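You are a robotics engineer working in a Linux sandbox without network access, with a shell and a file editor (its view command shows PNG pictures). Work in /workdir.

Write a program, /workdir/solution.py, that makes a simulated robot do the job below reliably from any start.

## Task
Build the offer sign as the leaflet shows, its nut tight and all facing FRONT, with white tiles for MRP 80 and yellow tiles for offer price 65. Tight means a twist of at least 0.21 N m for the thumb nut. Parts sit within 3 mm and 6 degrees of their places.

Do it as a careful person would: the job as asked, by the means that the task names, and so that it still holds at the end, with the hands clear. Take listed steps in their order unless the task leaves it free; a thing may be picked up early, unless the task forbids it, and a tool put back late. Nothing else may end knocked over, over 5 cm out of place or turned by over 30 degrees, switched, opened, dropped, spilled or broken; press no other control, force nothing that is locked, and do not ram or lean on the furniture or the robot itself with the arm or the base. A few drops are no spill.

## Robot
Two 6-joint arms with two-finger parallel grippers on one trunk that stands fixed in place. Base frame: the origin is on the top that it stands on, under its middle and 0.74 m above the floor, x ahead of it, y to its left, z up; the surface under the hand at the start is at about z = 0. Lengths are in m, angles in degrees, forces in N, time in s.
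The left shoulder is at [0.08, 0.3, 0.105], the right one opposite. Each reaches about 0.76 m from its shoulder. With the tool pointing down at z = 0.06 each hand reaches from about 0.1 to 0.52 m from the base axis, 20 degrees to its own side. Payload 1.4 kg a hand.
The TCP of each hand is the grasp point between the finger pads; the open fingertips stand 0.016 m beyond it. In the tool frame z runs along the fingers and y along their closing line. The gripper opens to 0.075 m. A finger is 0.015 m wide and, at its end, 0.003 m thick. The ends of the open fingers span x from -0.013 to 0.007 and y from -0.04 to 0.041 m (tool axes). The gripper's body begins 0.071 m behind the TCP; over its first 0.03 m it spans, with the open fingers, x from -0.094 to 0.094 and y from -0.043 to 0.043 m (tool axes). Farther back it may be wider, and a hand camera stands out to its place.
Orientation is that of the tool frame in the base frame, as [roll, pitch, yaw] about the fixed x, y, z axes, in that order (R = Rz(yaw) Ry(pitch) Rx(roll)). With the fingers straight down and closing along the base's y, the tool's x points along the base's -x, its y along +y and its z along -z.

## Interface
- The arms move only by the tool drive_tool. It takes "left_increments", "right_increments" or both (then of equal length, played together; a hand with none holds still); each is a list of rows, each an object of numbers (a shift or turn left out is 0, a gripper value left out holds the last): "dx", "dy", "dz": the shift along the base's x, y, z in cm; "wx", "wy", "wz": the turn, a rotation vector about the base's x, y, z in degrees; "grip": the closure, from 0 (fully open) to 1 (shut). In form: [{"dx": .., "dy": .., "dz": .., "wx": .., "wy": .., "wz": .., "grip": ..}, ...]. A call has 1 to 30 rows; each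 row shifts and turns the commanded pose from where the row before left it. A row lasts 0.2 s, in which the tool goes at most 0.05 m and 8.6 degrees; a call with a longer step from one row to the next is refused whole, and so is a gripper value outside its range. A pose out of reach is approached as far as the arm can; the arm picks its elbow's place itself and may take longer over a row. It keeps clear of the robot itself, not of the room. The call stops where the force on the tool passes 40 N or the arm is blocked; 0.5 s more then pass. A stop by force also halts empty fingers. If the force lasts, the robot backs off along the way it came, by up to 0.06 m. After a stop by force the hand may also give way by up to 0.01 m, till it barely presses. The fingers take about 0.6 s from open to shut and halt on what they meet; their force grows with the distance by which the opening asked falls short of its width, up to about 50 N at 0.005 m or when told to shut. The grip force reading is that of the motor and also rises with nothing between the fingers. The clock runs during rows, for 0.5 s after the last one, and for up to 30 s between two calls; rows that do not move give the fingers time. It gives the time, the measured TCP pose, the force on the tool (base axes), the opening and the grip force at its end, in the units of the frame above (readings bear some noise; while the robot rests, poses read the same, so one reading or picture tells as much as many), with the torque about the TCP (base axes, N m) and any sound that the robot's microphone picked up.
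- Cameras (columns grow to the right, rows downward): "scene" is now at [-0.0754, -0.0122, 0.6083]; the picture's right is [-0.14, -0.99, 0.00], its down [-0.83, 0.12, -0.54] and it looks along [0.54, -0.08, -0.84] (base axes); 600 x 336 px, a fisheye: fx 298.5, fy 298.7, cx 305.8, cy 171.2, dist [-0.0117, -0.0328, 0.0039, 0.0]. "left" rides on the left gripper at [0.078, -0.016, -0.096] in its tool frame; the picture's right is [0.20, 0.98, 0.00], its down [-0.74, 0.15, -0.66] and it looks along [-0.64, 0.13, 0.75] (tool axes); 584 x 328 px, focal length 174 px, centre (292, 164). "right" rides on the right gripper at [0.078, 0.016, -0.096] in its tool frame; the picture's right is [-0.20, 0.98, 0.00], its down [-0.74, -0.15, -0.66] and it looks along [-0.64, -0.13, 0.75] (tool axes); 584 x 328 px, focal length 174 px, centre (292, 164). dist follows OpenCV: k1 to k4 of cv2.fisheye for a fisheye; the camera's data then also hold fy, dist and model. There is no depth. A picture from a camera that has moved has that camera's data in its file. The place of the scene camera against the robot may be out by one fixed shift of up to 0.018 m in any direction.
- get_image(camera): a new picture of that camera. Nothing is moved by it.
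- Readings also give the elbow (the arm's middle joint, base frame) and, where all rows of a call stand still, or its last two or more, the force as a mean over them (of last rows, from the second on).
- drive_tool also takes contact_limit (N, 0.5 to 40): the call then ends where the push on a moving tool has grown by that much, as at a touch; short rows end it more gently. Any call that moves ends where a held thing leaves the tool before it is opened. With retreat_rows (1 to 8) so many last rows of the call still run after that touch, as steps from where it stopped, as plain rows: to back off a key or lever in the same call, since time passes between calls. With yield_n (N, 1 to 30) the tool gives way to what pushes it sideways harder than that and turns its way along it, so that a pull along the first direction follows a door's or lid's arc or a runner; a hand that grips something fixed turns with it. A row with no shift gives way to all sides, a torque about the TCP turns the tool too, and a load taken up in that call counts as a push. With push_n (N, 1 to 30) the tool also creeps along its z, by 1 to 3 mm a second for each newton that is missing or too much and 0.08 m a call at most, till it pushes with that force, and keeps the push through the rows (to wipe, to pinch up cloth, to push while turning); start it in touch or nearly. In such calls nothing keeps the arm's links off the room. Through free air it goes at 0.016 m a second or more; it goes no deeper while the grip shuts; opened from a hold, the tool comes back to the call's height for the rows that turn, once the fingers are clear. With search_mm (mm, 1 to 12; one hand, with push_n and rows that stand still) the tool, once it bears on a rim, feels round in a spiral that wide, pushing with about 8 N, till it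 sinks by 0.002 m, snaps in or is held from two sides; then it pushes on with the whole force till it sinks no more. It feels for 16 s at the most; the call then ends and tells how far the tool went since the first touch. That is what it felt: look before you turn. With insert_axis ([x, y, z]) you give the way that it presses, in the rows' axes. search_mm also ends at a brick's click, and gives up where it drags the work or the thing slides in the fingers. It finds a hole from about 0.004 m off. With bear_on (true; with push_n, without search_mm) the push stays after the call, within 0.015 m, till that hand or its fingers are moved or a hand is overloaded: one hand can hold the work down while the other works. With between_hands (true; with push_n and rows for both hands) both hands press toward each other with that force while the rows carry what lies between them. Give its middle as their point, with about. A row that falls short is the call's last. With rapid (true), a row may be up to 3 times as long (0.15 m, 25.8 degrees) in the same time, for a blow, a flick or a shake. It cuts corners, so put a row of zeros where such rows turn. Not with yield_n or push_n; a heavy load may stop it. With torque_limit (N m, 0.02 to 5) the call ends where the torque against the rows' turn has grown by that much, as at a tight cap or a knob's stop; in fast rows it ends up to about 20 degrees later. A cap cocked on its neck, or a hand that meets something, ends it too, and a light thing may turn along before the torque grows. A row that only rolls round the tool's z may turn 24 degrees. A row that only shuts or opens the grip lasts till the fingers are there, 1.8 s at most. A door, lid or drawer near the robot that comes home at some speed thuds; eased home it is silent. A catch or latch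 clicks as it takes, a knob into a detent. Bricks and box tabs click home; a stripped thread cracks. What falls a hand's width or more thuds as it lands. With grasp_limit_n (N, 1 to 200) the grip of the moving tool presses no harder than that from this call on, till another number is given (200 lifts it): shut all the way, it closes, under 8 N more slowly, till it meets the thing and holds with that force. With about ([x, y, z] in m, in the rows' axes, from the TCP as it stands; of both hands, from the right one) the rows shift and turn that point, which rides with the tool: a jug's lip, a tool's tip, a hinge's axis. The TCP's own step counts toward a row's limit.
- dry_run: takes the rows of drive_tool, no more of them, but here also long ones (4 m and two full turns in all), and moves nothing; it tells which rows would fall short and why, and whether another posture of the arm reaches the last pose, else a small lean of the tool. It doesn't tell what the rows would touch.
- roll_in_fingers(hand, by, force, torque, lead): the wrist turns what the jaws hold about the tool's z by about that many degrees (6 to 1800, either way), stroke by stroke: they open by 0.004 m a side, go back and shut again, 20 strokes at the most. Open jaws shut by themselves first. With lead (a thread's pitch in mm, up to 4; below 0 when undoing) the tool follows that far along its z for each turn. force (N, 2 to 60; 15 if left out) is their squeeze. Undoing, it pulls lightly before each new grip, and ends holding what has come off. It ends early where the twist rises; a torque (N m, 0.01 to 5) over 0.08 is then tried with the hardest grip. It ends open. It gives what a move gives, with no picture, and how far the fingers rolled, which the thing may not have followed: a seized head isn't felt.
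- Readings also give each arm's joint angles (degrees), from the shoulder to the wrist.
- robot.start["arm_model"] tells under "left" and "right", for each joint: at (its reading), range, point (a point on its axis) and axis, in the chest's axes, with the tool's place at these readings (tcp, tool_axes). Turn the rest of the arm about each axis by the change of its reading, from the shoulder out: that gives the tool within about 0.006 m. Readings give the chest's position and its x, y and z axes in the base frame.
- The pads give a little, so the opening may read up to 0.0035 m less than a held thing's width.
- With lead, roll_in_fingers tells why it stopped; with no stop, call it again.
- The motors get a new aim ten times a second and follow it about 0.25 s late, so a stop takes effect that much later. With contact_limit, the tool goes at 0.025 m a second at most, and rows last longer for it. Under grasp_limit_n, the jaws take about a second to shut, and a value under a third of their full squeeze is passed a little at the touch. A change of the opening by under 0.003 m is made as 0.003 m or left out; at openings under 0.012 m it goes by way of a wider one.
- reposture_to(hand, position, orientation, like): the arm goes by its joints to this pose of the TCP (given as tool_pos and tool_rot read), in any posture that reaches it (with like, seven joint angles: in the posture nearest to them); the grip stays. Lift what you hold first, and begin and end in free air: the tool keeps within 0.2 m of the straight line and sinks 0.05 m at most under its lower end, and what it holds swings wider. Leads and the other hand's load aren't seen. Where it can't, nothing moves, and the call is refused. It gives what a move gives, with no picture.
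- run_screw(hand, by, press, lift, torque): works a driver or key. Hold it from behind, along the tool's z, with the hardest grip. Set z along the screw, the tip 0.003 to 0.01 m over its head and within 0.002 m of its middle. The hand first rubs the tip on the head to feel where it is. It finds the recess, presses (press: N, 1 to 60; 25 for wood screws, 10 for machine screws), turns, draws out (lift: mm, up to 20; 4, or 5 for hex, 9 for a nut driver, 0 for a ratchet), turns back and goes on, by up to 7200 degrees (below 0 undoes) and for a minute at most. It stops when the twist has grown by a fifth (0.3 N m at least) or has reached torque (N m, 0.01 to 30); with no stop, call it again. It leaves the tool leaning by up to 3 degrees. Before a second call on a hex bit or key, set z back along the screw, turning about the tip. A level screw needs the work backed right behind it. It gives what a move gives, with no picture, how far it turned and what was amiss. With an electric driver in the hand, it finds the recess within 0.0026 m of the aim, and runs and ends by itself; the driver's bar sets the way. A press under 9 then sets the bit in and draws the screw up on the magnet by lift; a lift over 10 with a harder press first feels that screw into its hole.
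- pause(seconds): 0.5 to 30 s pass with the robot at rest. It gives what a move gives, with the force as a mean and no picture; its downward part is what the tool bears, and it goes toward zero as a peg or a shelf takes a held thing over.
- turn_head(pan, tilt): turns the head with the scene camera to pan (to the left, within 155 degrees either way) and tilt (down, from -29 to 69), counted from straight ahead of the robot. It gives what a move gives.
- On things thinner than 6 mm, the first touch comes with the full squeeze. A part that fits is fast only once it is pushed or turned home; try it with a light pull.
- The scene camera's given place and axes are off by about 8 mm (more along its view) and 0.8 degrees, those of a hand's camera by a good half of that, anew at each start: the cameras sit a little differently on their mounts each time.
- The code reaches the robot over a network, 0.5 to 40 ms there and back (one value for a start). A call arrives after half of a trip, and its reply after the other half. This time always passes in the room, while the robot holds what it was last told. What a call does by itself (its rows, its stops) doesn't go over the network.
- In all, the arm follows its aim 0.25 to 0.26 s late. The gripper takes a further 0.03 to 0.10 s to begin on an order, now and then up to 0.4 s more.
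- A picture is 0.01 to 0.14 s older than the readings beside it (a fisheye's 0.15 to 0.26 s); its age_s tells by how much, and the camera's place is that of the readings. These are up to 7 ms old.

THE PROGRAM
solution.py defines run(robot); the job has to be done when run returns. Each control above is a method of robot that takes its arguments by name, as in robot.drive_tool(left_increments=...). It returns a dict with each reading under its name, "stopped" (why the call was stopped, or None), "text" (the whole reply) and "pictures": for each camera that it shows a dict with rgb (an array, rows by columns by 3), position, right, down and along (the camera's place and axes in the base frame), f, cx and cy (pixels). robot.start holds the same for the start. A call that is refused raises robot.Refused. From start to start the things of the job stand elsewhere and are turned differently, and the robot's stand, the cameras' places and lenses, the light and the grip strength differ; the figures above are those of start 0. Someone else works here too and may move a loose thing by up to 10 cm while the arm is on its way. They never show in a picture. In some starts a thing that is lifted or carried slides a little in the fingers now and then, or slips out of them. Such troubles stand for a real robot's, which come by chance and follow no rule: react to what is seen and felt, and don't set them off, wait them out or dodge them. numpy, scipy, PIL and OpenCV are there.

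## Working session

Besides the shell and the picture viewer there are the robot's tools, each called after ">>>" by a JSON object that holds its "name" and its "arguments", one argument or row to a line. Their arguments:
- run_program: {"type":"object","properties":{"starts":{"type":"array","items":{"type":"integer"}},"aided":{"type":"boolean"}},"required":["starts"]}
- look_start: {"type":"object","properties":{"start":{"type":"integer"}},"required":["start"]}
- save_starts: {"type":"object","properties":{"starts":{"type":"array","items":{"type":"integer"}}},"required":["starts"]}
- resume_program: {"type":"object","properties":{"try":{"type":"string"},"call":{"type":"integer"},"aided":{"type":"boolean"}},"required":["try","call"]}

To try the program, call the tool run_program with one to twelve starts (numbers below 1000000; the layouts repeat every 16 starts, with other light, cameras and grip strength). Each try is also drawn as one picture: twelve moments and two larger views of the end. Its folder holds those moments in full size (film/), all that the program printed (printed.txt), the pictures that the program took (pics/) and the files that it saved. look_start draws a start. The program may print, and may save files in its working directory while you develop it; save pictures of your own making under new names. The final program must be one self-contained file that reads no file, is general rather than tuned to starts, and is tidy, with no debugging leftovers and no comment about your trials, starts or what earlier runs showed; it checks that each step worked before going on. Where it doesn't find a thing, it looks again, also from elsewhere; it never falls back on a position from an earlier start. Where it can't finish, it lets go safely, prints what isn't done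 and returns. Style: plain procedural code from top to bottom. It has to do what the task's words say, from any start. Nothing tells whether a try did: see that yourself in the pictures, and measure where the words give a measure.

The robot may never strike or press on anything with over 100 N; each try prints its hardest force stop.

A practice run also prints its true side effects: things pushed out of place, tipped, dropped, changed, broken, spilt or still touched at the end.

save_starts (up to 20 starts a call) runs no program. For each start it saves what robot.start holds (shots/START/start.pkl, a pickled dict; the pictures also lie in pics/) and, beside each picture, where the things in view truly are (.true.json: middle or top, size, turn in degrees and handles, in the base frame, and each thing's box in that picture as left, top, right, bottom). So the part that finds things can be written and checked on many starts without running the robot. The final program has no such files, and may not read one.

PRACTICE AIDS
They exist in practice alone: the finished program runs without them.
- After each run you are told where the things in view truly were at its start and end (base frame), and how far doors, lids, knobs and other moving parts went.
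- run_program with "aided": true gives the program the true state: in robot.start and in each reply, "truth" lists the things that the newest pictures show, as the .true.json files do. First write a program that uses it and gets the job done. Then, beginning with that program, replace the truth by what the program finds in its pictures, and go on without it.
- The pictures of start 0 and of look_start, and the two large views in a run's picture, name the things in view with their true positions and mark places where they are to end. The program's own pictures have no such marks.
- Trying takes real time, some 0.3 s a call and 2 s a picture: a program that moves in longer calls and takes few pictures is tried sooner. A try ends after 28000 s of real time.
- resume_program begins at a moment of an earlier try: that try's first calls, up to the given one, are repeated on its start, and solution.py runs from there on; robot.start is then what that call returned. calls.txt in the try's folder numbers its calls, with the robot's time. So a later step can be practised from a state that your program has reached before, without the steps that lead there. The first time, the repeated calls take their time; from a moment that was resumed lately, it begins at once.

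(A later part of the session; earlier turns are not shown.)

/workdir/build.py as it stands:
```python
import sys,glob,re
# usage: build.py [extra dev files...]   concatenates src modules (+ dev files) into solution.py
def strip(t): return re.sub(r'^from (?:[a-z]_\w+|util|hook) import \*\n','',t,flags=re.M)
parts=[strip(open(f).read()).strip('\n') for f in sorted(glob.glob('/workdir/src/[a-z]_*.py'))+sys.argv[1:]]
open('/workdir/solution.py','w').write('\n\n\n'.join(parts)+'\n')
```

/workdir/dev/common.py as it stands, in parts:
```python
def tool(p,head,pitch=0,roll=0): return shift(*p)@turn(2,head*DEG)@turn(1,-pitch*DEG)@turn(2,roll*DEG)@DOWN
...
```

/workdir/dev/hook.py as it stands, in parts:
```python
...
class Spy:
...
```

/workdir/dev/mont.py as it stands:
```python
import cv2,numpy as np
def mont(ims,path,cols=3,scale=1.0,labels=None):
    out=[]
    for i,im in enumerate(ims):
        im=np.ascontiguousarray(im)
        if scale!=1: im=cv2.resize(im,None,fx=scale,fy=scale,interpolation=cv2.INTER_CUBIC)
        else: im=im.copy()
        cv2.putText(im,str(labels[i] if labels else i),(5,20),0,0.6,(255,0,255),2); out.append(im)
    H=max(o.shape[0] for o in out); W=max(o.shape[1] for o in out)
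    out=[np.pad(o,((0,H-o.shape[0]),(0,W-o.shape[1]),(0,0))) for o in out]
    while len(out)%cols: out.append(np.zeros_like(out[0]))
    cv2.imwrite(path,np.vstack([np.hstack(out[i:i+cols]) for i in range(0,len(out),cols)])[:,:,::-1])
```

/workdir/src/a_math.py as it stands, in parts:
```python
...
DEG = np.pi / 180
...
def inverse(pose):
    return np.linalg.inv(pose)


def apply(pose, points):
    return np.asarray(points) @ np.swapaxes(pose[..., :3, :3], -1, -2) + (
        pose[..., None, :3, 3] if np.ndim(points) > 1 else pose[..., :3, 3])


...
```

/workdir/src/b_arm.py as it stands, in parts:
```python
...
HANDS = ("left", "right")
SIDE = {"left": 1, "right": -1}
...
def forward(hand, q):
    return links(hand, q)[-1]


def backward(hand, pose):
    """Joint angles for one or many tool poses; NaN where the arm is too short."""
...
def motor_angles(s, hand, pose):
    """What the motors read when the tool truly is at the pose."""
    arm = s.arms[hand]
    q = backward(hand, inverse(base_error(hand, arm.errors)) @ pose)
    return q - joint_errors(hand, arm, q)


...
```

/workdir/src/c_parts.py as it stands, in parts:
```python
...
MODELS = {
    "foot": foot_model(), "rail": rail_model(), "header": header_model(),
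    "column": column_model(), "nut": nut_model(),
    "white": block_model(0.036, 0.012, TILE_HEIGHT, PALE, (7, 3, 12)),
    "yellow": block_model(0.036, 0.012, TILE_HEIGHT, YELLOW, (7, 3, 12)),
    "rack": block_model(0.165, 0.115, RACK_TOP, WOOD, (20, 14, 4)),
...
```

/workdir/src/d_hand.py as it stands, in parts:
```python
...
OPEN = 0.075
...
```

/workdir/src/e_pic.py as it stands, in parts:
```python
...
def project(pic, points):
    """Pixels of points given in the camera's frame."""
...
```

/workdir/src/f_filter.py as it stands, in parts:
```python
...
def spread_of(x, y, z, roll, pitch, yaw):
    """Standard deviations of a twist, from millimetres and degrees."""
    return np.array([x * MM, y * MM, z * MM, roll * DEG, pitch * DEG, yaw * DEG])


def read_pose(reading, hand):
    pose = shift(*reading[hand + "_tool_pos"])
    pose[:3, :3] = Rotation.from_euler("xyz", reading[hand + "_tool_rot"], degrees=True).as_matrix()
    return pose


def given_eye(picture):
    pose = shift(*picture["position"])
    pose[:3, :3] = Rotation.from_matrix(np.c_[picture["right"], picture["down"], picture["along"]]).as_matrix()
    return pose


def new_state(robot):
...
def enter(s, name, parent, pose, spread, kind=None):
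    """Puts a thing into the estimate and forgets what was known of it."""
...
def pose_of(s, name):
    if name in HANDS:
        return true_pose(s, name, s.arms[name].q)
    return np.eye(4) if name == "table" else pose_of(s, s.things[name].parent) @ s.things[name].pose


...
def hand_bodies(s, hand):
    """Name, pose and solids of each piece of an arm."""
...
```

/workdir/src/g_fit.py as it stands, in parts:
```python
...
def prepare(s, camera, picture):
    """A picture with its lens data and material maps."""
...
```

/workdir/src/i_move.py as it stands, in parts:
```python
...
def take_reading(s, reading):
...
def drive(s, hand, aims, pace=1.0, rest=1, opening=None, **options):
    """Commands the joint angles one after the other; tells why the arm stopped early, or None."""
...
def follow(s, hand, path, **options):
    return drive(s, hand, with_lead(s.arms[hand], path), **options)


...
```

```bash
cd /workdir; sed 's/stop=stopped in row[^#]*\[/STOP [/' runs/007_start10/printed.txt | cut -c1-260 | head -64
```

```text
  look right rail:1.00 head:0.55 stan:0.89 nut:1.00
  look right foot:0.69 rail:0.86 head:0.50 rack:0.92 stan:1.00 nut:1.00 t0:0.86 t1:0.60 t2:0.60 t3:0.71 t4:0.55 t5:0.65
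  look right head:0.45 stan:0.96 nut:1.00
  fine [2.84 1.97 1.87 1.11 1.04 1.07] [-0.06  1.14 -0.26  0.28 -0.05  0.05]
  look right foot:0.70 rail:0.77
  fine [1.76 1.06 1.4  0.99 0.77 1.18] [ 0.51  2.08 -0.77  0.53 -0.12 -0.03]
  fine [1.25 4.23 2.01 0.62 2.   3.45] [-0.53 -1.19 -0.85 -0.11  0.13 -0.05]
lead [-0.15  0.71 -0.96 -0.72 -0.39  0.49] aim [142.91 -89.8   30.81] #33 t=47.0 p=[140.4 -97.3  30.8] F=[-2.32 -3.77 -0.72] T=[-0.12, -0.02, 0.03] w=0.0 stop=None
   raw {'dz': -0.3} 12 {'contact_limit': 3} #34 t=48.9 p=[143.6 -89.7  21.5] F=[-1.4 -2.  -2.6] T=[0.06, -0.01, 0.08] w=0.0 STOP ["stopped in row 7 (right hand): the force on the tool changed by as much as was asked; the commanded pose now lies on the row's li
true z 0.020251999925530163
   raw {} 4 {} #35 t=50.2 p=[143.1 -90.4  21.9] F=[-0.41 -1.15 -1.34] T=[0.01, -0.06, 0.09] w=0.0 stop=None []
   raw {'dz': 1.5} 4 {} #36 t=51.5 p=[140.9 -95.6  32.7] F=[ 0.17 -0.76 -3.42] T=[0.02, -0.05, 0.06] w=0.0 stop=None []
   raw {} 4 {} #37 t=52.8 p=[140.9 -95.5  32.8] F=[-0.13 -0.3  -3.54] T=[0.02, -0.05, 0.09] w=0.0 stop=None []
   raw {'dz': -0.3} 12 {'contact_limit': 8} #38 t=55.5 p=[144.  -88.4  19.8] F=[-0.1 -1.5 -0.3] T=[0.02, -0.07, 0.04] w=0.0 STOP ["stopped in row 11 (right hand): the force on the tool changed by as much as was asked; the commanded pose now lies on the row's l
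true z 0.018622960730157217
   raw {} 4 {} #39 t=56.8 p=[143.7 -88.4  19.9] F=[-0.44 -1.51  0.09] T=[0.02, -0.02, 0.04] w=0.0 stop=None []
   raw {'dz': 1.5} 4 {} #40 t=58.1 p=[141.6 -94.2  27.1] F=[-0.7  -0.39 -3.58] T=[0.05, -0.08, 0.03] w=0.0 stop=None []
   raw {} 4 {} #41 t=59.5 p=[141.7 -94.   27.2] F=[-0.86  0.17 -3.41] T=[0.01, -0.07, 0.05] w=0.0 stop=None []
   raw {'dz': -0.3} 4 {} #42 t=60.8 p=[142.  -93.5  27.1] F=[-0.32  0.01 -1.86] T=[0.01, -0.04, 0.06] w=0.0 stop=None []
   raw {'dz': -0.3} 4 {} #43 t=62.1 p=[142.2 -93.3  27. ] F=[ 0.01  1.18 -1.21] T=[-0.07, -0.02, 0.04] w=0.0 stop=None []
   raw {'dz': -0.3} 4 {} #44 t=63.4 p=[143.3 -90.2  26.2] F=[0.38 1.77 0.71] T=[-0.07, -0.01, 0.05] w=0.0 stop=None []
   raw {'dz': -0.3} 4 {} #45 t=64.7 p=[144.5 -87.7  25.3] F=[0.91 2.05 2.  ] T=[-0.07, -0.03, 0.04] w=0.0 stop=None []
   raw {'dz': -0.3} 4 {} #46 t=66.0 p=[144.5 -87.6  23.7] F=[0.63 1.56 2.39] T=[-0.06, 0.02, 0.02] w=0.0 stop=None []
   raw {'dz': -0.3} 4 {} #47 t=67.4 p=[144.6 -87.5  21.7] F=[-0.25  0.56  2.81] T=[-0.08, -0.01, 0.03] w=0.0 stop=None []
   raw {'dz': -0.3} 4 {} #48 t=68.7 p=[144.8 -86.9  19.7] F=[-0.02  0.49  5.06] T=[-0.05, -0.1, 0.1] w=0.0 stop=None []
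   raw {'dz': -0.3} 4 {} #49 t=70.0 p=[144.6 -86.8  19.6] F=[0.83 1.83 7.92] T=[-0.08, -0.03, 0.08] w=0.0 stop=None []
   raw {'dz': -0.3} 4 {} #50 t=71.3 p=[144.5 -86.7  19.5] F=[ 0.88  2.13 10.32] T=[-0.13, -0.08, 0.06] w=0.0 stop=None []
   raw {'dz': -0.3} 4 {} #51 t=72.6 p=[144.7 -86.8  19.3] F=[ 0.83  1.74 12.45] T=[-0.09, -0.08, 0.1] w=0.0 stop=None []
true z 0.018129553037731977
   raw {'dx': 0.4} 4 {} #52 t=74.0 p=[145.5 -86.9  19.2] F=[-1.48  0.43 11.44] T=[-0.15, -0.09, -0.05] w=0.0 stop=None []
   raw {'dx': 0.4} 4 {} #53 t=75.3 p=[146.3 -86.9  19.2] F=[-3.47 -1.44 11.85] T=[0.01, -0.14, -0.05] w=0.0 stop=None []
   raw {'dx': 0.4} 4 {} #54 t=76.6 p=[146.8 -86.9  19.2] F=[-4.71 -2.37 11.98] T=[0.01, -0.12, -0.07] w=0.0 stop=None []
   raw {'dx': 0.4} 4 {} #55 t=77.9 p=[147.  -86.9  19.4] F=[-5.42 -2.26 11.47] T=[0.03, -0.14, -0.08] w=0.0 stop=None []
   raw {'dz': 3} 4 {} #56 t=79.2 p=[154.5 -92.   28.1] F=[-2.33 -1.37 -2.67] T=[0.07, 0.04, -0.08] w=0.0 stop=None []
   raw {} 10 {'push_n': 5} #57 t=81.8 p=[157.  -86.   19.2] F=[-1.01  0.56  2.86] T=[-0.1, -0.06, -0.01] w=0.0 stop=None []
   raw {} 4 {} #58 t=83.1 p=[157.  -86.   19.2] F=[-0.21  0.87 10.5 ] T=[-0.06, -0.09, 0.0] w=0.0 stop=None []
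   raw {'dz': 3} 4 {} #59 t=84.4 p=[154.3 -92.4  31. ] F=[-1.21 -0.1  -3.51] T=[0.07, -0.01, -0.08] w=0.0 stop=None []
  look right foot:0.89 rail:1.00 head:0.20! stan:0.87 nut:1.00
  look right rail:1.00 head:0.00! stan:0.76 nut:0.90
  fine [64.37 63.   63.   63.   62.95 62.94] [ 1.63 32.96 53.6  11.57 -2.35  1.57]
  look right rail:0.55 head:0.76 stan:0.18! nut:0.13!
nut [ 0.11  0.23 -0.    0.    0.    0.  ]
#73 t=101.0 p=[234.1  13.2  73.2] F=[-9.35 -2.47 21.13] T=[1.44, -1.26, 0.36] w=0.0 stop=None
  look right foot:0.95 rail:0.98 head:0.48 stan:1.00 nut:0.00!
nut [ 13.25 -53.74  84.47  -2.89  11.55  -3.34] [ 40.99 -40.76  61.96   4.73  11.94 -22.85]
q [28.91 -1.13 84.87 89.18 -9.93 -4.21]
NO ROOM [28.91 -0.97 84.23 89.66 -9.93 -4.22]
  look right foot:1.00 rail:0.99 head:0.39! rack:1.00 stan:0.99 nut:0.00! t3:0.96 t4:1.00
NO ROOM [28.83 -1.26 85.41 88.72 -9.97 -3.94]
NO ROOM [28.83 -1.26 85.5  88.73 -9.96 -3.95]
NO ROOM [28.86 -1.26 85.48 88.73 -9.95 -3.95]
NO ROOM [28.86 -1.26 85.48 88.73 -9.95 -3.95]
NO ROOM [28.86 -1.26 85.48 88.73 -9.95 -3.95]
NO ROOM [28.83 -1.26 85.49 88.72 -9.96 -3.93]
  fine [18.22 11.97 11.76 11.71 11.72 11.72] [ 9.    5.9   3.11  1.13 -2.26  0.12]
  look right foot:1.00 rail:0.98 head:0.33! rack:1.00 stan:0.95 nut:0.07! t0:1.00 t3:0.96 t4:0.92
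nut [  18.51 -172.63  141.83   -1.65   -1.76  -19.72] [[ 0.46 -0.88 -0.04  0.26]
 [ 0.88  0.47 -0.02 -0.19]
 [ 0.04 -0.02  1.    0.14]] [ 0.25 -0.2   0.  ]
stopped in row 2 (right hand): the force on the tool changed by as much as was asked; the commanded pose now lies on the row's line, as far along as the tool got #86 t=115.2 p=[ 265.2 -157.2  210.3] F=[-2.2 -0.5 -2.8] T=[0.03, -0.05, 0.04] w=0.0 STOP ["stopped
  look right foot:1.00 rail:0.99 head:0.32! rack:1.00 stan:0.98 nut:0.03! t0:0.93 t3:0.96 t4:1.00
nut [ 0.25 -0.02  0.  ] [  19.13 -173.42  138.58   -1.73   -1.56  -19.51]
#88 t=117.6 p=[ 265.  -157.2  210.5] F=[-2.1  -0.9  -3.98] T=[0.04, -0.06, -0.01] w=0.0 stop=the jaws are shut, and hold nothing ['fingers rolled: 0.0', 'strokes: 0', 'stopped: the jaws are shut, and hold nothing']
nut [ 0.25 -0.02  0.  ] 82.0 [ 0.25 -0.2   0.  ] -12.0
```

View /workdir/runs/007_start10/film.png

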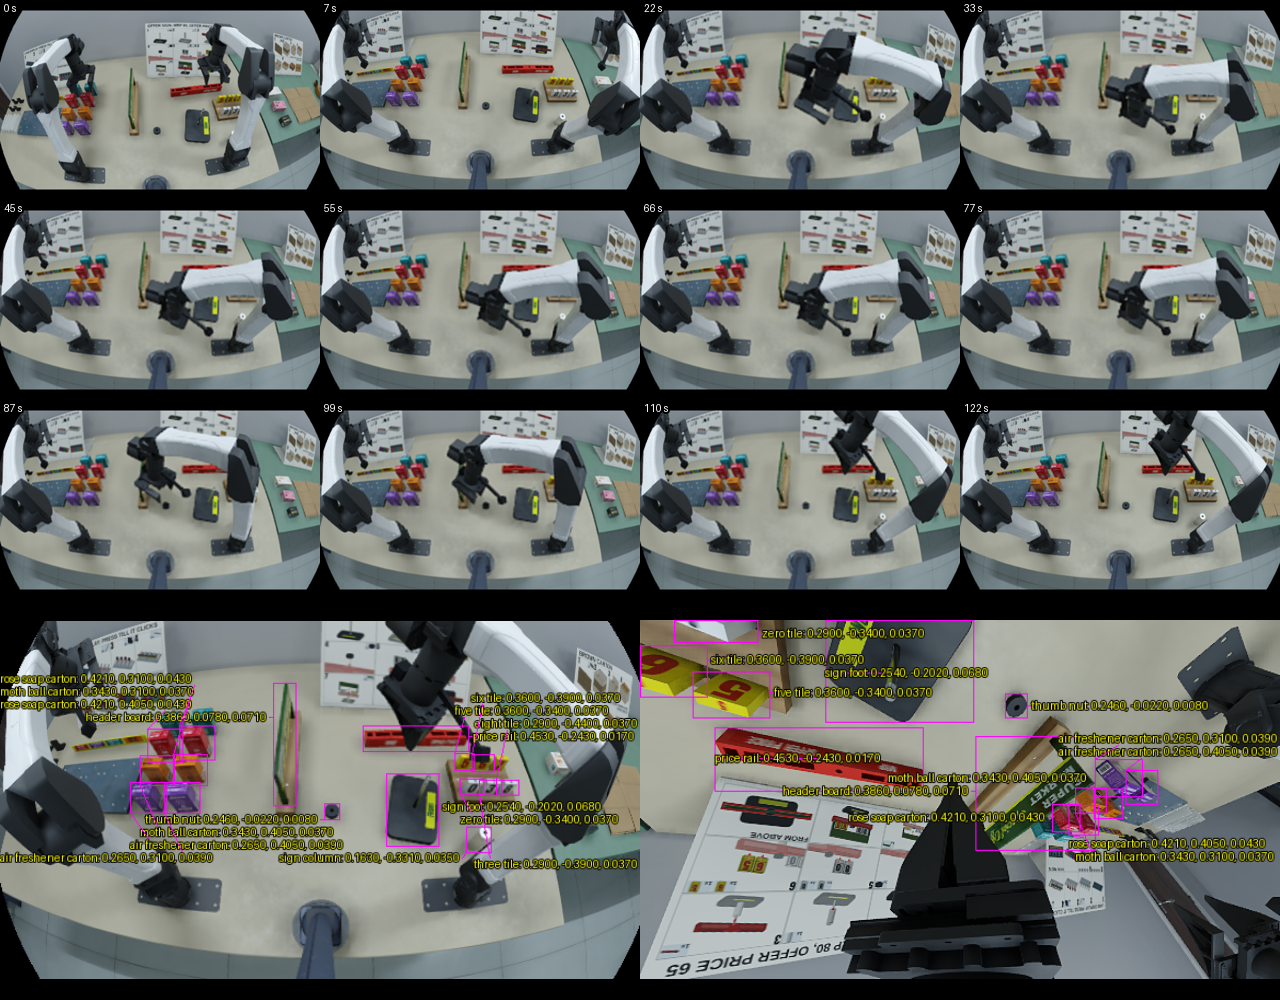

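```bash
cd /workdir/dev; cat >> util.py <<'E'
def load(run):
    import glob
    f=open(glob.glob(f'/workdir/runs/{int(run):03d}_*/log.pkl')[0],'rb'); L=[]
    while True:
        try: L.append(pickle.load(f))
        except EOFError: return L
def picture(item):
    (c,p),=item['reply']['pictures'].items(); return c,{**p,'rgb':cv2.imdecode(p['rgb'],1)}
def state(item):
    s=pickle.loads(item['state'])
    for t in s.things.values(): t.model=MODELS.get(t.kind)
    return s
def step(T,r):
    U=T.copy(); U[:3,3]+=np.array([r.get(k,0) for k in('dx','dy','dz')])/100
    U[:3,:3]=Rotation.from_rotvec([r.get(k,0) for k in('wx','wy','wz')],degrees=True).as_matrix()@T[:3,:3]; return U
E
cat > t4.py <<'E'
from util import *
L=load(7); h='right'
st=pickle.load(open('../shots/10/start.pkl','rb')); T=read_pose(st,h); q0=a0=backward(h,T)
for it in L[:56]:
    if h+'_increments' not in it['args']: continue
    r=it['reply']; rows=it['args'][h+'_increments']; P=read_pose(r,h)
    if r['stopped']: T[2,3]=P[2,3]
    else:
        for x in rows: T=step(T,x)
    a=backward(h,T); q=backward(h,P)
    f=lambda v:' '.join(f'{x:6.2f}' for x in v/DEG)
    print(it['n'],len(rows),'da',f(a-a0),'| dq',f(q-q0),'| lead',f(a-q),'S' if r['stopped'] else ''); a0,q0=a,q
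E
python t4.py
```

```text
2 13 da -30.79 -35.96   6.96 -17.55   1.14  -1.32 | dq -30.33 -35.06   5.06 -16.59   1.75  -0.74 | lead  -0.47  -0.90   1.90  -0.96  -0.61  -0.57 
5 9 da  50.63   6.35  -6.35  -0.11  -1.24  -0.00 | dq  49.71   5.58  -4.98   0.11  -2.33  -1.12 | lead   0.46  -0.13   0.53  -1.18   0.49   0.55 
6 6 da  20.31   2.73  14.21   5.78   0.61   1.25 | dq  19.98   2.12  14.29   3.58   0.34   0.76 | lead   0.78   0.48   0.45   1.01   0.76   1.04 
8 10 da   5.43  -4.21   7.01   3.70  -6.25  62.10 | dq   5.90  -2.79   6.50   3.86  -4.79  61.95 | lead   0.31  -0.94   0.95   0.85  -0.70   1.18 
10 18 da  16.25 -10.98   8.04   2.63   7.84 -111.13 | dq  16.05 -11.48   8.32   2.69   6.36 -108.83 | lead   0.51  -0.44   0.67   0.78   0.79  -1.12 
12 9 da   3.26  13.37  -6.42   7.86  -3.20  59.25 | dq   3.28  12.12  -4.31   7.66  -1.88  56.97 | lead   0.50   0.80  -1.43   0.98  -0.53   1.16 
13 16 da   0.07   6.63  23.22 -25.00  -0.63   0.11 | dq   0.57   6.61  21.33 -23.64  -0.78   1.18 | lead  -0.00   0.82   0.46  -0.38  -0.38   0.09 
14 3 da  -0.80   0.00  -1.28   1.61   1.16  -1.03 | dq  -0.65   0.30  -0.02   0.57   0.16  -0.36 | lead  -0.14   0.53  -0.80   0.66   0.63  -0.58 
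15 3 da  -0.26  -1.48  -0.13  -1.61   0.08  -0.15 | dq  -0.23  -0.04  -0.06  -0.59   0.04  -0.42 | lead  -0.17  -0.91  -0.86  -0.36   0.66  -0.30 
16 3 da   0.63  -0.24  -0.08   1.61   0.00   1.10 | dq   0.31  -0.44  -0.00   0.68   0.24   0.51 | lead   0.15  -0.71  -0.94   0.56   0.42   0.30 
17 3 da   0.00   1.53  -0.07  -1.61  -1.14  -0.96 | dq   0.08   0.16  -0.06  -0.55  -0.22  -0.02 | lead   0.07   0.66  -0.95  -0.49  -0.50  -0.64 
18 3 da  -0.00   0.00   0.00   1.61   0.00  -0.10 | dq   0.06   0.02  -0.00   0.56  -0.21  -0.05 | lead   0.02   0.64  -0.95   0.55  -0.29  -0.70 
19 3 da   0.00   0.00   0.00  -1.61   1.06  -0.07 | dq   0.03  -0.03   0.02  -0.58   0.11  -0.06 | lead  -0.02   0.67  -0.97  -0.48   0.66  -0.71 
21 3 da  -0.41   0.00  -0.22   1.85   0.14  -0.14 | dq  -0.18  -0.01  -0.05   0.57   0.52  -0.09 | lead  -0.25   0.68  -1.14   0.81   0.27  -0.76 
22 3 da   0.00   0.00   0.30   0.00  -1.17  -0.07 | dq  -0.11   0.01   0.04   0.08  -0.43  -0.11 | lead  -0.14   0.67  -0.88   0.73  -0.47  -0.73 
23 3 da   0.00  -0.00  -0.20  -1.66  -0.00   0.00 | dq  -0.01   0.00  -0.04  -0.49  -0.10  -0.11 | lead  -0.12   0.67  -1.04  -0.45  -0.36  -0.62 
24 3 da  -0.00  -0.00  -0.17   1.65   1.06   1.24 | dq  -0.02  -0.01  -0.05   0.10   0.29   0.08 | lead  -0.11   0.67  -1.16   1.11   0.41   0.54 
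25 3 da   0.00   0.00   0.35   0.27  -1.12  -0.00 | dq  -0.02   0.03  -0.03   0.46  -0.29  -0.03 | lead  -0.08   0.65  -0.77   0.91  -0.42   0.57 
26 3 da   0.00  -0.00  -0.11  -1.92  -0.00   0.00 | dq   0.04   0.02  -0.02  -0.82  -0.06   0.15 | lead  -0.13   0.63  -0.86  -0.19  -0.37   0.42 
27 4 da   0.00   1.59   4.60  -4.81   1.08  -0.00 | dq   0.11   1.24   3.47  -4.77   0.21   0.01 | lead  -0.24   0.98   0.27  -0.23   0.50   0.41 
28 3 da   0.00   0.39  -1.28   1.71   0.00  -0.00 | dq  -0.02   0.82  -0.10   1.10  -0.03  -0.04 | lead  -0.21   0.54  -0.90   0.38   0.53   0.45 
29 3 da  -0.00  -1.66  -0.26  -1.65  -0.00  -0.00 | dq  -0.02  -0.20  -0.05  -0.86   0.10   0.09 | lead  -0.19  -0.91  -1.11  -0.42   0.43   0.36 
30 3 da  -0.00  -0.27  -0.22   1.65   0.00  -0.00 | dq  -0.00  -0.10  -0.53   0.84  -0.03  -0.10 | lead  -0.19  -1.08  -0.80   0.40   0.46   0.46 
31 3 da   0.00  -0.19   1.73  -1.65  -0.00   0.00 | dq   0.03  -0.30   0.14  -0.65   0.04   0.13 | lead  -0.22  -0.97   0.79  -0.60   0.42   0.33 
32 3 da  -0.00   1.74   0.14   1.65   0.00  -0.00 | dq  -0.09   0.10   0.56   0.58   0.08  -0.20 | lead  -0.13   0.67   0.37   0.47   0.34   0.53 
33 3 da   0.00  -0.00  -1.40  -1.65  -1.04   0.09 | dq   0.03  -0.05  -0.06  -0.46  -0.31   0.13 | lead  -0.15   0.71  -0.96  -0.72  -0.39   0.49 
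34 12 da   0.00   0.87   1.36  -2.23   0.00   0.00 | dq   0.08   1.44   0.48  -3.14   0.02   0.09 | lead  -0.23   0.14  -0.08   0.19  -0.41   0.41 S
35 4 da   0.00   0.00   0.00   0.00   0.00   0.00 | dq   0.03  -0.02  -0.03   0.25  -0.04  -0.07 | lead  -0.26   0.16  -0.05  -0.07  -0.38   0.48 
36 4 da   0.00  -1.36  -2.22   3.58   0.00   0.00 | dq  -0.01  -1.02  -1.30   3.55   0.07   0.08 | lead  -0.25  -0.18  -0.96  -0.04  -0.45   0.40 
37 4 da   0.00   0.00   0.00   0.00   0.00   0.00 | dq   0.01   0.01  -0.04   0.03  -0.00   0.01 | lead  -0.26  -0.19  -0.93  -0.06  -0.45   0.39 
38 12 da   0.00   1.53   2.46  -3.99   0.00   0.00 | dq  -0.01   0.99   1.74  -4.67  -0.05   0.10 | lead  -0.25   0.35  -0.21   0.62  -0.41   0.29 S
39 4 da   0.00   0.00   0.00   0.00   0.00   0.00 | dq   0.07  -0.03   0.01   0.02   0.00  -0.03 | lead  -0.33   0.38  -0.22   0.60  -0.41   0.31 
40 4 da   0.00  -1.39  -2.20   3.59   0.00   0.00 | dq  -0.16  -0.15  -1.22   3.30  -0.05  -0.07 | lead  -0.16  -0.86  -1.19   0.89  -0.35   0.39 
41 4 da   0.00   0.00   0.00   0.00   0.00   0.00 | dq  -0.00   0.04  -0.07   0.03   0.00  -0.00 | lead  -0.16  -0.89  -1.13   0.86  -0.35   0.39 
42 4 da   0.00   0.26   0.45  -0.71   0.00   0.00 | dq  -0.00   0.04  -0.04  -0.10   0.02  -0.00 | lead  -0.16  -0.67  -0.63   0.24  -0.37   0.39 
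43 4 da   0.00   0.27   0.45  -0.72   0.00   0.00 | dq  -0.01  -0.03   0.03  -0.10   0.02  -0.01 | lead  -0.15  -0.37  -0.22  -0.37  -0.39   0.40 
44 4 da   0.00   0.28   0.44  -0.72   0.00   0.00 | dq   0.02   0.07  -0.03  -0.76  -0.07   0.03 | lead  -0.17  -0.16   0.25  -0.33  -0.32   0.37 
45 4 da   0.00   0.29   0.43  -0.72   0.00   0.00 | dq   0.01  -0.01   0.09  -0.78   0.03   0.01 | lead  -0.19   0.13   0.60  -0.26  -0.35   0.35 
46 4 da   0.00   0.29   0.43  -0.72   0.00   0.00 | dq   0.02   0.08   0.29  -0.47   0.02   0.02 | lead  -0.21   0.35   0.73  -0.52  -0.37   0.33 
47 4 da   0.00   0.30   0.42  -0.72   0.00   0.00 | dq  -0.05  -0.08   0.53  -0.76  -0.04   0.05 | lead  -0.15   0.73   0.62  -0.47  -0.33   0.28 
48 4 da   0.00   0.31   0.41  -0.72   0.00   0.00 | dq   0.03   0.23   0.22  -0.56   0.02   0.03 | lead  -0.18   0.81   0.81  -0.64  -0.34   0.26 
49 4 da   0.00   0.32   0.40  -0.73   0.00   0.00 | dq   0.06   0.02   0.01  -0.02   0.00  -0.04 | lead  -0.24   1.12   1.20  -1.34  -0.34   0.29 
50 4 da   0.00   0.33   0.40  -0.73   0.00   0.00 | dq   0.03   0.02   0.00  -0.02  -0.00   0.03 | lead  -0.27   1.43   1.60  -2.05  -0.34   0.27 
51 4 da   0.00   0.34   0.39  -0.73   0.00   0.00 | dq  -0.06   0.01   0.04  -0.05  -0.00   0.04 | lead  -0.21   1.75   1.95  -2.72  -0.34   0.23 
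52 4 da  -0.76   0.36  -0.42   0.08   0.02  -0.76 | dq  -0.62   0.13  -0.07   0.02  -0.63  -0.12 | lead  -0.34   1.98   1.61  -2.67   0.30  -0.41 
53 4 da  -0.75   0.37  -0.43   0.09   0.02  -0.75 | dq  -0.70   0.13  -0.08   0.02  -0.82  -0.39 | lead  -0.39   2.21   1.26  -2.60   1.13  -0.77 
54 4 da  -0.74   0.38  -0.44   0.09   0.02  -0.74 | dq  -0.68   0.21  -0.13   0.10  -0.93  -0.57 | lead  -0.45   2.38   0.95  -2.61   2.08  -0.93 
55 4 da  -0.73   0.38  -0.45   0.09   0.02  -0.73 | dq  -0.33   0.52  -0.48   0.52  -0.49  -0.33 | lead  -0.85   2.24   0.98  -3.03   2.59  -1.33 
56 4 da   0.00  -2.94  -4.18   7.12   0.00   0.00 | dq  -0.60  -0.00  -2.08   3.26   2.07  -0.83 | lead  -0.25  -0.69  -1.12   0.83   0.51  -0.51 
```

```bash
cd /workdir; cat > dev/x2.py <<'E'
def run(robot):
    robot=Spy(robot); s=new_state(robot); robot.s=s
    for h in HANDS: follow(s,h,[np.array([0,5,70,65,0,0])*DEG,np.array([30*SIDE[h],-10,80,65,0,0])*DEG])
    h='right'; arm=s.arms[h]; f=lambda v:' '.join(f'{x:5.2f}' for x in np.array(v)/DEG)
    q0=np.array([35,-3,80,75,0,0])*DEG
    drive(s,h,[q0]); 
    for k in range(4): print('settle',f(arm.aim-arm.q)); drive(s,h,[arm.aim],rest=0)
    out=[]
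    for sg in(1,-1):
        for k in range(16):
            drive(s,h,[arm.aim+sg*0.15*DEG*(1 if sg>0 else 1.3)],rest=0); out.append(arm.aim-arm.q)
    for j in range(6): print(j,f(np.array(out)[:,j]))
    rng=np.random.default_rng(0)
    for name,amps in(('fast',np.repeat(np.linspace(1.5,0.1,12),1)*np.resize([1,-1],12)),('slow',np.repeat(np.linspace(1.4,0.2,14)*np.resize([1,-1],14),2))):
        out=[]
        for k in range(8):
            g=q0+rng.normal(size=6)*0.5*DEG; A=np.array([.5,1,1,1,.7,.7])*DEG
            rows=[]; P=forward(h,np.array([arm.aim]+[g+a*A for a in amps]+[g]))
            rows=[dict(zip(("dx","dy","dz","wx","wy","wz"),r)) for r in np.c_[100*np.diff(P[:,:3,3],axis=0),Rotation.from_matrix(P[1:,:3,:3]@inverse(P[:-1,:3,:3])).as_rotvec(degrees=True)].tolist()]
            take_reading(s,robot.drive_tool(right_increments=rows)); arm.aim=g; out.append(arm.aim-arm.q)
        print(name,'mean',f(np.mean(out,0)),'sd',f(np.std(out,0)))
    follow(s,h,[np.array([-30,-10,80,65,0,0])*DEG])
    robot.turn_head(pan=0,tilt=60); robot.get_image(camera='scene')
    follow(s,'right',[motor_angles(s,'right',tool([0.30,-0.12,0.36],75,60))])
    for roll in(0,90,-90):
        follow(s,'left',[np.array([-35,5,75,40,0,roll])*DEG],opening=OPEN if roll>=0 else 0.012); robot.get_image(camera='right'); robot.get_image(camera='scene')
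E
python build.py dev/hook.py dev/common.py dev/x2.py
```

```text
(no output)
```

>>> {"name": "run_program", "arguments": {
  "starts": [5,9],
  "aided": true
}}

```text
start 5: the program crashed; ended at 35 s after 40 calls; force stops 0; side effects: none; picture: runs/008_start5/film.png
truly, at the start (base frame, m): sign foot middle [0.349, -0.065, 0.068], turned 176.0 degrees; sign column middle [0.349, 0.051, 0.035], turned 30.0 degrees; price rail middle [0.142, -0.099, 0.017], turned 107.0 degrees; zero tile middle [0.24, -0.19, 0.037], turned -90.0 degrees; eight tile middle [0.24, -0.29, 0.037], turned -90.0 degrees; five tile middle [0.31, -0.19, 0.037], turned -90.0 degrees; six tile middle [0.31, -0.24, 0.037], turned -90.0 degrees; header board middle [0.335, 0.222, 0.071], turned 0.0 degrees; thumb nut middle [0.244, 0.073, 0.008], turned 46.0 degrees; seven tile middle [0.31, -0.29, 0.037], turned -90.0 degrees; three tile middle [0.24, -0.24, 0.037], turned -90.0 degrees; rose soap carton middle [0.371, 0.46, 0.043], turned -93.0 degrees; flush block carton middle [0.449, 0.46, 0.035], turned -88.0 degrees; moth ball carton middle [0.293, 0.46, 0.037], turned -89.0 degrees; air freshener carton middle [0.215, 0.46, 0.039], turned -86.0 degrees; rose soap carton middle [0.371, 0.555, 0.043], turned -88.0 degrees
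truly, at the end (base frame, m): sign foot middle [0.349, -0.065, 0.068], turned 176.0 degrees; sign column middle [0.349, 0.051, 0.035], turned 30.0 degrees; price rail middle [0.142, -0.099, 0.017], turned 107.0 degrees; zero tile middle [0.24, -0.19, 0.037], turned -90.0 degrees; eight tile middle [0.24, -0.29, 0.037], turned -90.0 degrees; five tile middle [0.31, -0.19, 0.037], turned -90.0 degrees; six tile middle [0.31, -0.24, 0.037], turned -90.0 degrees; header board middle [0.335, 0.222, 0.071], turned 0.0 degrees; thumb nut middle [0.244, 0.073, 0.008], turned 46.0 degrees; three tile middle [0.24, -0.24, 0.037], turned -90.0 degrees; seven tile middle [0.31, -0.29, 0.037], turned -90.0 degrees; rose soap carton middle [0.371, 0.46, 0.043], turned -93.0 degrees; moth ball carton middle [0.293, 0.46, 0.037], turned -89.0 degrees; rose soap carton middle [0.371, 0.555, 0.043], turned -88.0 degrees; moth ball carton middle [0.293, 0.555, 0.037], turned -93.0 degrees; air freshener carton middle [0.215, 0.46, 0.039], turned -86.0 degrees
settle -0.09  0.49  0.16  0.74  0.25  0.09
settle -0.09  0.52  0.12  0.66  0.25  0.10
settle -0.09  0.52  0.12  0.66  0.25  0.10
settle -0.09  0.52  0.12  0.66  0.25  0.10
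0 -0.06  0.05  0.21  0.08  0.09  0.24  0.34  0.30  0.28  0.42  0.39  0.52  0.52  0.38  0.39  0.33  0.14  0.05 -0.19 -0.30 -0.42 -0.51 -0.45 -0.34 -0.35 -0.46 -0.66 -0.32 -0.32 -0.18 -0.31 -0.23
1  0.55  0.65  0.81  0.84  0.57  0.68  0.79  0.90  0.69  0.81  0.99  0.59  0.70  0.77  0.77  0.89  0.61  0.46  0.25  0.03 -0.16 -0.32 -0.52 -0.70 -0.95 -1.09 -1.23 -0.92 -1.06 -1.25 -1.27 -1.32
2  0.12  0.30  0.40  0.54  0.55  0.34  0.52  0.59  0.77  0.38  0.18  0.39  0.41  0.41  0.58  0.45  0.29 -0.05 -0.20 -0.35 -0.53 -0.73 -0.89 -0.90 -0.87 -1.02 -1.07 -1.28 -1.12 -0.73 -0.79 -0.86
3  0.88  0.95  1.04  1.02  0.92  0.97  0.93  1.00  0.89  0.99  1.25  0.90  0.92  0.99  0.97  1.11  0.86  0.76  0.54  0.32  0.10 -0.01 -0.22 -0.40 -0.66 -0.76 -0.85 -0.72 -0.83 -1.01 -1.02 -1.08
4  0.35  0.33  0.54  0.30  0.24  0.40  0.48  0.49  0.43  0.59  0.46  0.59  0.64  0.60  0.61  0.48  0.25  0.06 -0.15 -0.36 -0.56 -0.74 -0.77 -0.51 -0.43 -0.54 -0.70 -0.53 -0.52 -0.64 -0.66 -0.68
5  0.14  0.17  0.24  0.23  0.17  0.31  0.33  0.40  0.30  0.44  0.42  0.45  0.37  0.52  0.55  0.49  0.21  0.03 -0.21 -0.43 -0.64 -0.56 -0.60 -0.42 -0.45 -0.66 -0.76 -0.55 -0.30 -0.55 -0.60 -0.64
Traceback (most recent call last):
  File "solution.py", line 1026, in run
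    take_reading(s,robot.drive_tool(right_increments=rows)); arm.aim=g; out.append(arm.aim-arm.q)
                   ~~~~~~~~~~~~~~~~^^^^^^^^^^^^^^^^^^^^^^^
  File "solution.py", line 953, in call
    r=getattr(self.robot,name)(**k); self.n+=1
Refused: row 2 steps farther than a row can; nothing moved

start 9: the program crashed; ended at 36 s after 40 calls; force stops 0; side effects: none; picture: runs/008_start9/film.png
truly, at the start (base frame, m): sign foot middle [0.42, -0.021, 0.068], turned 177.0 degrees; sign column middle [0.1, -0.022, 0.035], turned -21.0 degrees; price rail middle [0.399, -0.281, 0.017], turned -91.0 degrees; zero tile middle [0.24, -0.29, 0.037], turned -90.0 degrees; five tile middle [0.31, -0.29, 0.037], turned -90.0 degrees; six tile middle [0.31, -0.34, 0.037], turned -90.0 degrees; header board middle [0.335, 0.125, 0.071], turned 0.0 degrees; thumb nut middle [0.261, -0.011, 0.008], turned 91.0 degrees; rose soap carton middle [0.371, 0.36, 0.043], turned -93.0 degrees; flush block carton middle [0.449, 0.36, 0.035], turned -88.0 degrees; moth ball carton middle [0.293, 0.36, 0.037], turned -89.0 degrees; seven tile middle [0.31, -0.39, 0.037], turned -90.0 degrees; rose soap carton middle [0.371, 0.455, 0.043], turned -88.0 degrees; three tile middle [0.24, -0.34, 0.037], turned -90.0 degrees; flush block carton middle [0.449, 0.455, 0.035], turned -92.0 degrees; moth ball carton middle [0.293, 0.455, 0.037], turned -93.0 degrees
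truly, at the end (base frame, m): sign foot middle [0.42, -0.021, 0.068], turned 177.0 degrees; sign column middle [0.1, -0.022, 0.035], turned -21.0 degrees; price rail middle [0.399, -0.281, 0.017], turned -91.0 degrees; zero tile middle [0.24, -0.29, 0.037], turned -90.0 degrees; eight tile middle [0.24, -0.39, 0.037], turned -90.0 degrees; five tile middle [0.31, -0.29, 0.037], turned -90.0 degrees; six tile middle [0.31, -0.34, 0.037], turned -90.0 degrees; header board middle [0.335, 0.125, 0.071], turned 0.0 degrees; thumb nut middle [0.261, -0.011, 0.008], turned 91.0 degrees; rose soap carton middle [0.371, 0.455, 0.043], turned -88.0 degrees; moth ball carton middle [0.293, 0.455, 0.037], turned -93.0 degrees; rose soap carton middle [0.371, 0.36, 0.043], turned -93.0 degrees; moth ball carton middle [0.293, 0.36, 0.037], turned -89.0 degrees; air freshener carton middle [0.215, 0.455, 0.039], turned -89.0 degrees; flush block carton middle [0.449, 0.455, 0.035], turned -92.0 degrees; three tile middle [0.24, -0.34, 0.037], turned -90.0 degrees
settle  0.18  0.63 -1.06  1.03 -0.19 -0.72
settle  0.18  0.63 -1.06  1.03 -0.19 -0.72
settle  0.19  0.72 -1.16  1.13 -0.14 -0.62
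settle  0.17  0.71 -1.14  1.14 -0.15 -0.64
0  0.23  0.25  0.42  0.40  0.54  0.47  0.37  0.43  0.36  0.43  0.57  0.58  0.44  0.60  0.67  0.41  0.19 -0.05 -0.01 -0.11 -0.22 -0.30 -0.47 -0.53 -0.46 -0.25 -0.35 -0.50 -0.24 -0.35 -0.43 -0.38
1  0.76  0.89  0.84  0.92  0.78  0.71  0.66  0.81  0.76  0.82  0.72  0.86  0.56  0.64  0.73  0.90  0.39  0.29  0.11 -0.09 -0.31 -0.55 -0.68 -0.88 -1.00 -0.89 -1.09 -0.84 -1.04 -0.79 -0.74 -0.99
2 -0.87 -0.73 -0.57 -0.34 -0.42 -0.15  0.05  0.06  0.21  0.40  0.45  0.57  0.69  0.83  0.51  0.55  0.47  0.21 -0.02 -0.21 -0.34 -0.46 -0.70 -0.83 -1.07 -1.13 -0.95 -0.92 -0.98 -1.13 -0.81 -0.88
3  1.16  1.14  1.08  1.13  1.19  0.84  0.83  0.92  0.97  0.97  1.07  1.16  0.88  0.91  0.98  1.01  0.41  0.28  0.12 -0.08 -0.32 -0.54 -0.66 -0.80 -0.82 -0.83 -1.00 -0.87 -0.98 -0.77 -0.62 -0.89
4 -0.14 -0.00  0.26  0.28  0.48  0.48  0.46  0.47  0.56  0.54  0.65  0.74  0.67  0.79  0.92  0.55  0.37  0.05  0.01 -0.19 -0.29 -0.48 -0.63 -0.77 -0.67 -0.35 -0.38 -0.52 -0.41 -0.57 -0.57 -0.45
5 -0.57 -0.45 -0.29 -0.20  0.03  0.07  0.26  0.33  0.55  0.54  0.59  0.61  0.67  0.73  0.80  0.67  0.44  0.20  0.13 -0.07 -0.28 -0.46 -0.54 -0.61 -0.56 -0.46 -0.48 -0.53 -0.50 -0.62 -0.61 -0.59
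Traceback (most recent call last):
  File "solution.py", line 1026, in run
    take_reading(s,robot.drive_tool(right_increments=rows)); arm.aim=g; out.append(arm.aim-arm.q)
                   ~~~~~~~~~~~~~~~~^^^^^^^^^^^^^^^^^^^^^^^
  File "solution.py", line 953, in call
    r=getattr(self.robot,name)(**k); self.n+=1
Refused: row 2 steps farther than a row can; nothing moved
```

```bash
cd /workdir; python - <<'E'
t=open('dev/x2.py').read()
a=t.index("    for k in range(4): print('settle'"); b=t.index("    rng=np")
t=t[:a]+t[b:]
t=t.replace("A=np.array([.5,1,1,1,.7,.7])*DEG","A=np.array([.55,1.1,-1,1.1,.75,.7])*DEG")
t=t.replace("(('fast',np.repeat(np.linspace(1.5,0.1,12),1)*np.resize([1,-1],12)),","(('fast',np.linspace(2.4,0.5,16)*np.resize([1,-1],16)),('fast29',np.linspace(2.2,0.6,29)*np.resize([1,-1],29)),")
t=t.replace("np.linspace(1.4,0.2,14)","np.linspace(1.5,0.4,14)")
open('dev/x2.py','w').write(t)
E
python build.py dev/hook.py dev/common.py dev/x2.py
```

```text
(no output)
```

>>> {"name": "run_program", "arguments": {
  "starts": [5],
  "aided": true
}}

```text
start 5: the program ran to its end; ended at 163 s after 40 calls; force stops 0; side effects: none; picture: runs/009_start5/film.png
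truly, at the start (base frame, m): sign foot middle [0.349, -0.065, 0.068], turned 176.0 degrees; sign column middle [0.349, 0.051, 0.035], turned 30.0 degrees; price rail middle [0.142, -0.099, 0.017], turned 107.0 degrees; zero tile middle [0.24, -0.19, 0.037], turned -90.0 degrees; eight tile middle [0.24, -0.29, 0.037], turned -90.0 degrees; five tile middle [0.31, -0.19, 0.037], turned -90.0 degrees; six tile middle [0.31, -0.24, 0.037], turned -90.0 degrees; header board middle [0.335, 0.222, 0.071], turned 0.0 degrees; thumb nut middle [0.244, 0.073, 0.008], turned 46.0 degrees; seven tile middle [0.31, -0.29, 0.037], turned -90.0 degrees; three tile middle [0.24, -0.24, 0.037], turned -90.0 degrees; rose soap carton middle [0.371, 0.46, 0.043], turned -93.0 degrees; flush block carton middle [0.449, 0.46, 0.035], turned -88.0 degrees; moth ball carton middle [0.293, 0.46, 0.037], turned -89.0 degrees; air freshener carton middle [0.215, 0.46, 0.039], turned -86.0 degrees; rose soap carton middle [0.371, 0.555, 0.043], turned -88.0 degrees
truly, at the end (base frame, m): sign foot middle [0.349, -0.065, 0.068], turned 176.0 degrees; sign column middle [0.349, 0.051, 0.035], turned 30.0 degrees; price rail middle [0.142, -0.099, 0.017], turned 107.0 degrees; zero tile middle [0.24, -0.19, 0.037], turned -90.0 degrees; eight tile middle [0.24, -0.29, 0.037], turned -90.0 degrees; five tile middle [0.31, -0.19, 0.037], turned -90.0 degrees; six tile middle [0.31, -0.24, 0.037], turned -90.0 degrees; header board middle [0.335, 0.222, 0.071], turned 0.0 degrees; thumb nut middle [0.244, 0.073, 0.008], turned 46.0 degrees; leaflet middle [0.599, -0.055, 0.133], turned -83.0 degrees; three tile middle [0.24, -0.24, 0.037], turned -90.0 degrees; seven tile middle [0.31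, -0.29, 0.037], turned -90.0 degrees
fast mean  0.05 -0.18 -0.05 -0.00 -0.15 -0.02 sd  0.05  0.15  0.25  0.14  0.13  0.08
fast29 mean  0.02 -0.21  0.04 -0.17 -0.16  0.01 sd  0.16  0.13  0.11  0.20  0.08  0.11
slow mean  0.09  0.04 -0.07 -0.16 -0.00  0.01 sd  0.10  0.07  0.20  0.12  0.10  0.11
```

```bash
cd /workdir/dev; cat > t5.py <<'E'
from util import *
L=load(9); ims=[]
for it in L:
    if it['name']!='get_image': continue
    c,p=picture(it); s=state(it)
    if c=='scene': enter(s,'scene camera','table',given_eye(p),spread_of(10,10,14,.8,.8,.8))
    pic=prepare(s,c,p); im=cv2.resize((255*(p['rgb']/255.)**.7).astype(np.uint8),None,fx=2,fy=2,interpolation=cv2.INTER_CUBIC)
    eye=pose_of(s,pic.camera)
    from scipy.spatial import HalfspaceIntersection
    from scipy.optimize import linprog
    for n,T,solids in hand_bodies(s,'left'):
        for pl in solids:
            x=linprog([0,0,0,-1],A_ub=np.c_[pl[:,:3],np.ones(len(pl))],b_ub=-pl[:,3],bounds=[(None,None)]*4).x[:3]
            V=HalfspaceIntersection(pl,x).intersections; Q=apply(inverse(eye)@T,V)
            if (Q[:,2]>0.02).all(): cv2.polylines(im,[cv2.convexHull((project(pic,Q)*2).astype(np.int32))],True,(255,0,0))
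    ims.append(im)
mont(ims[1:],'../v/a.png',cols=2,scale=0.8)
E
python t5.py
```

```text
(no output)
```

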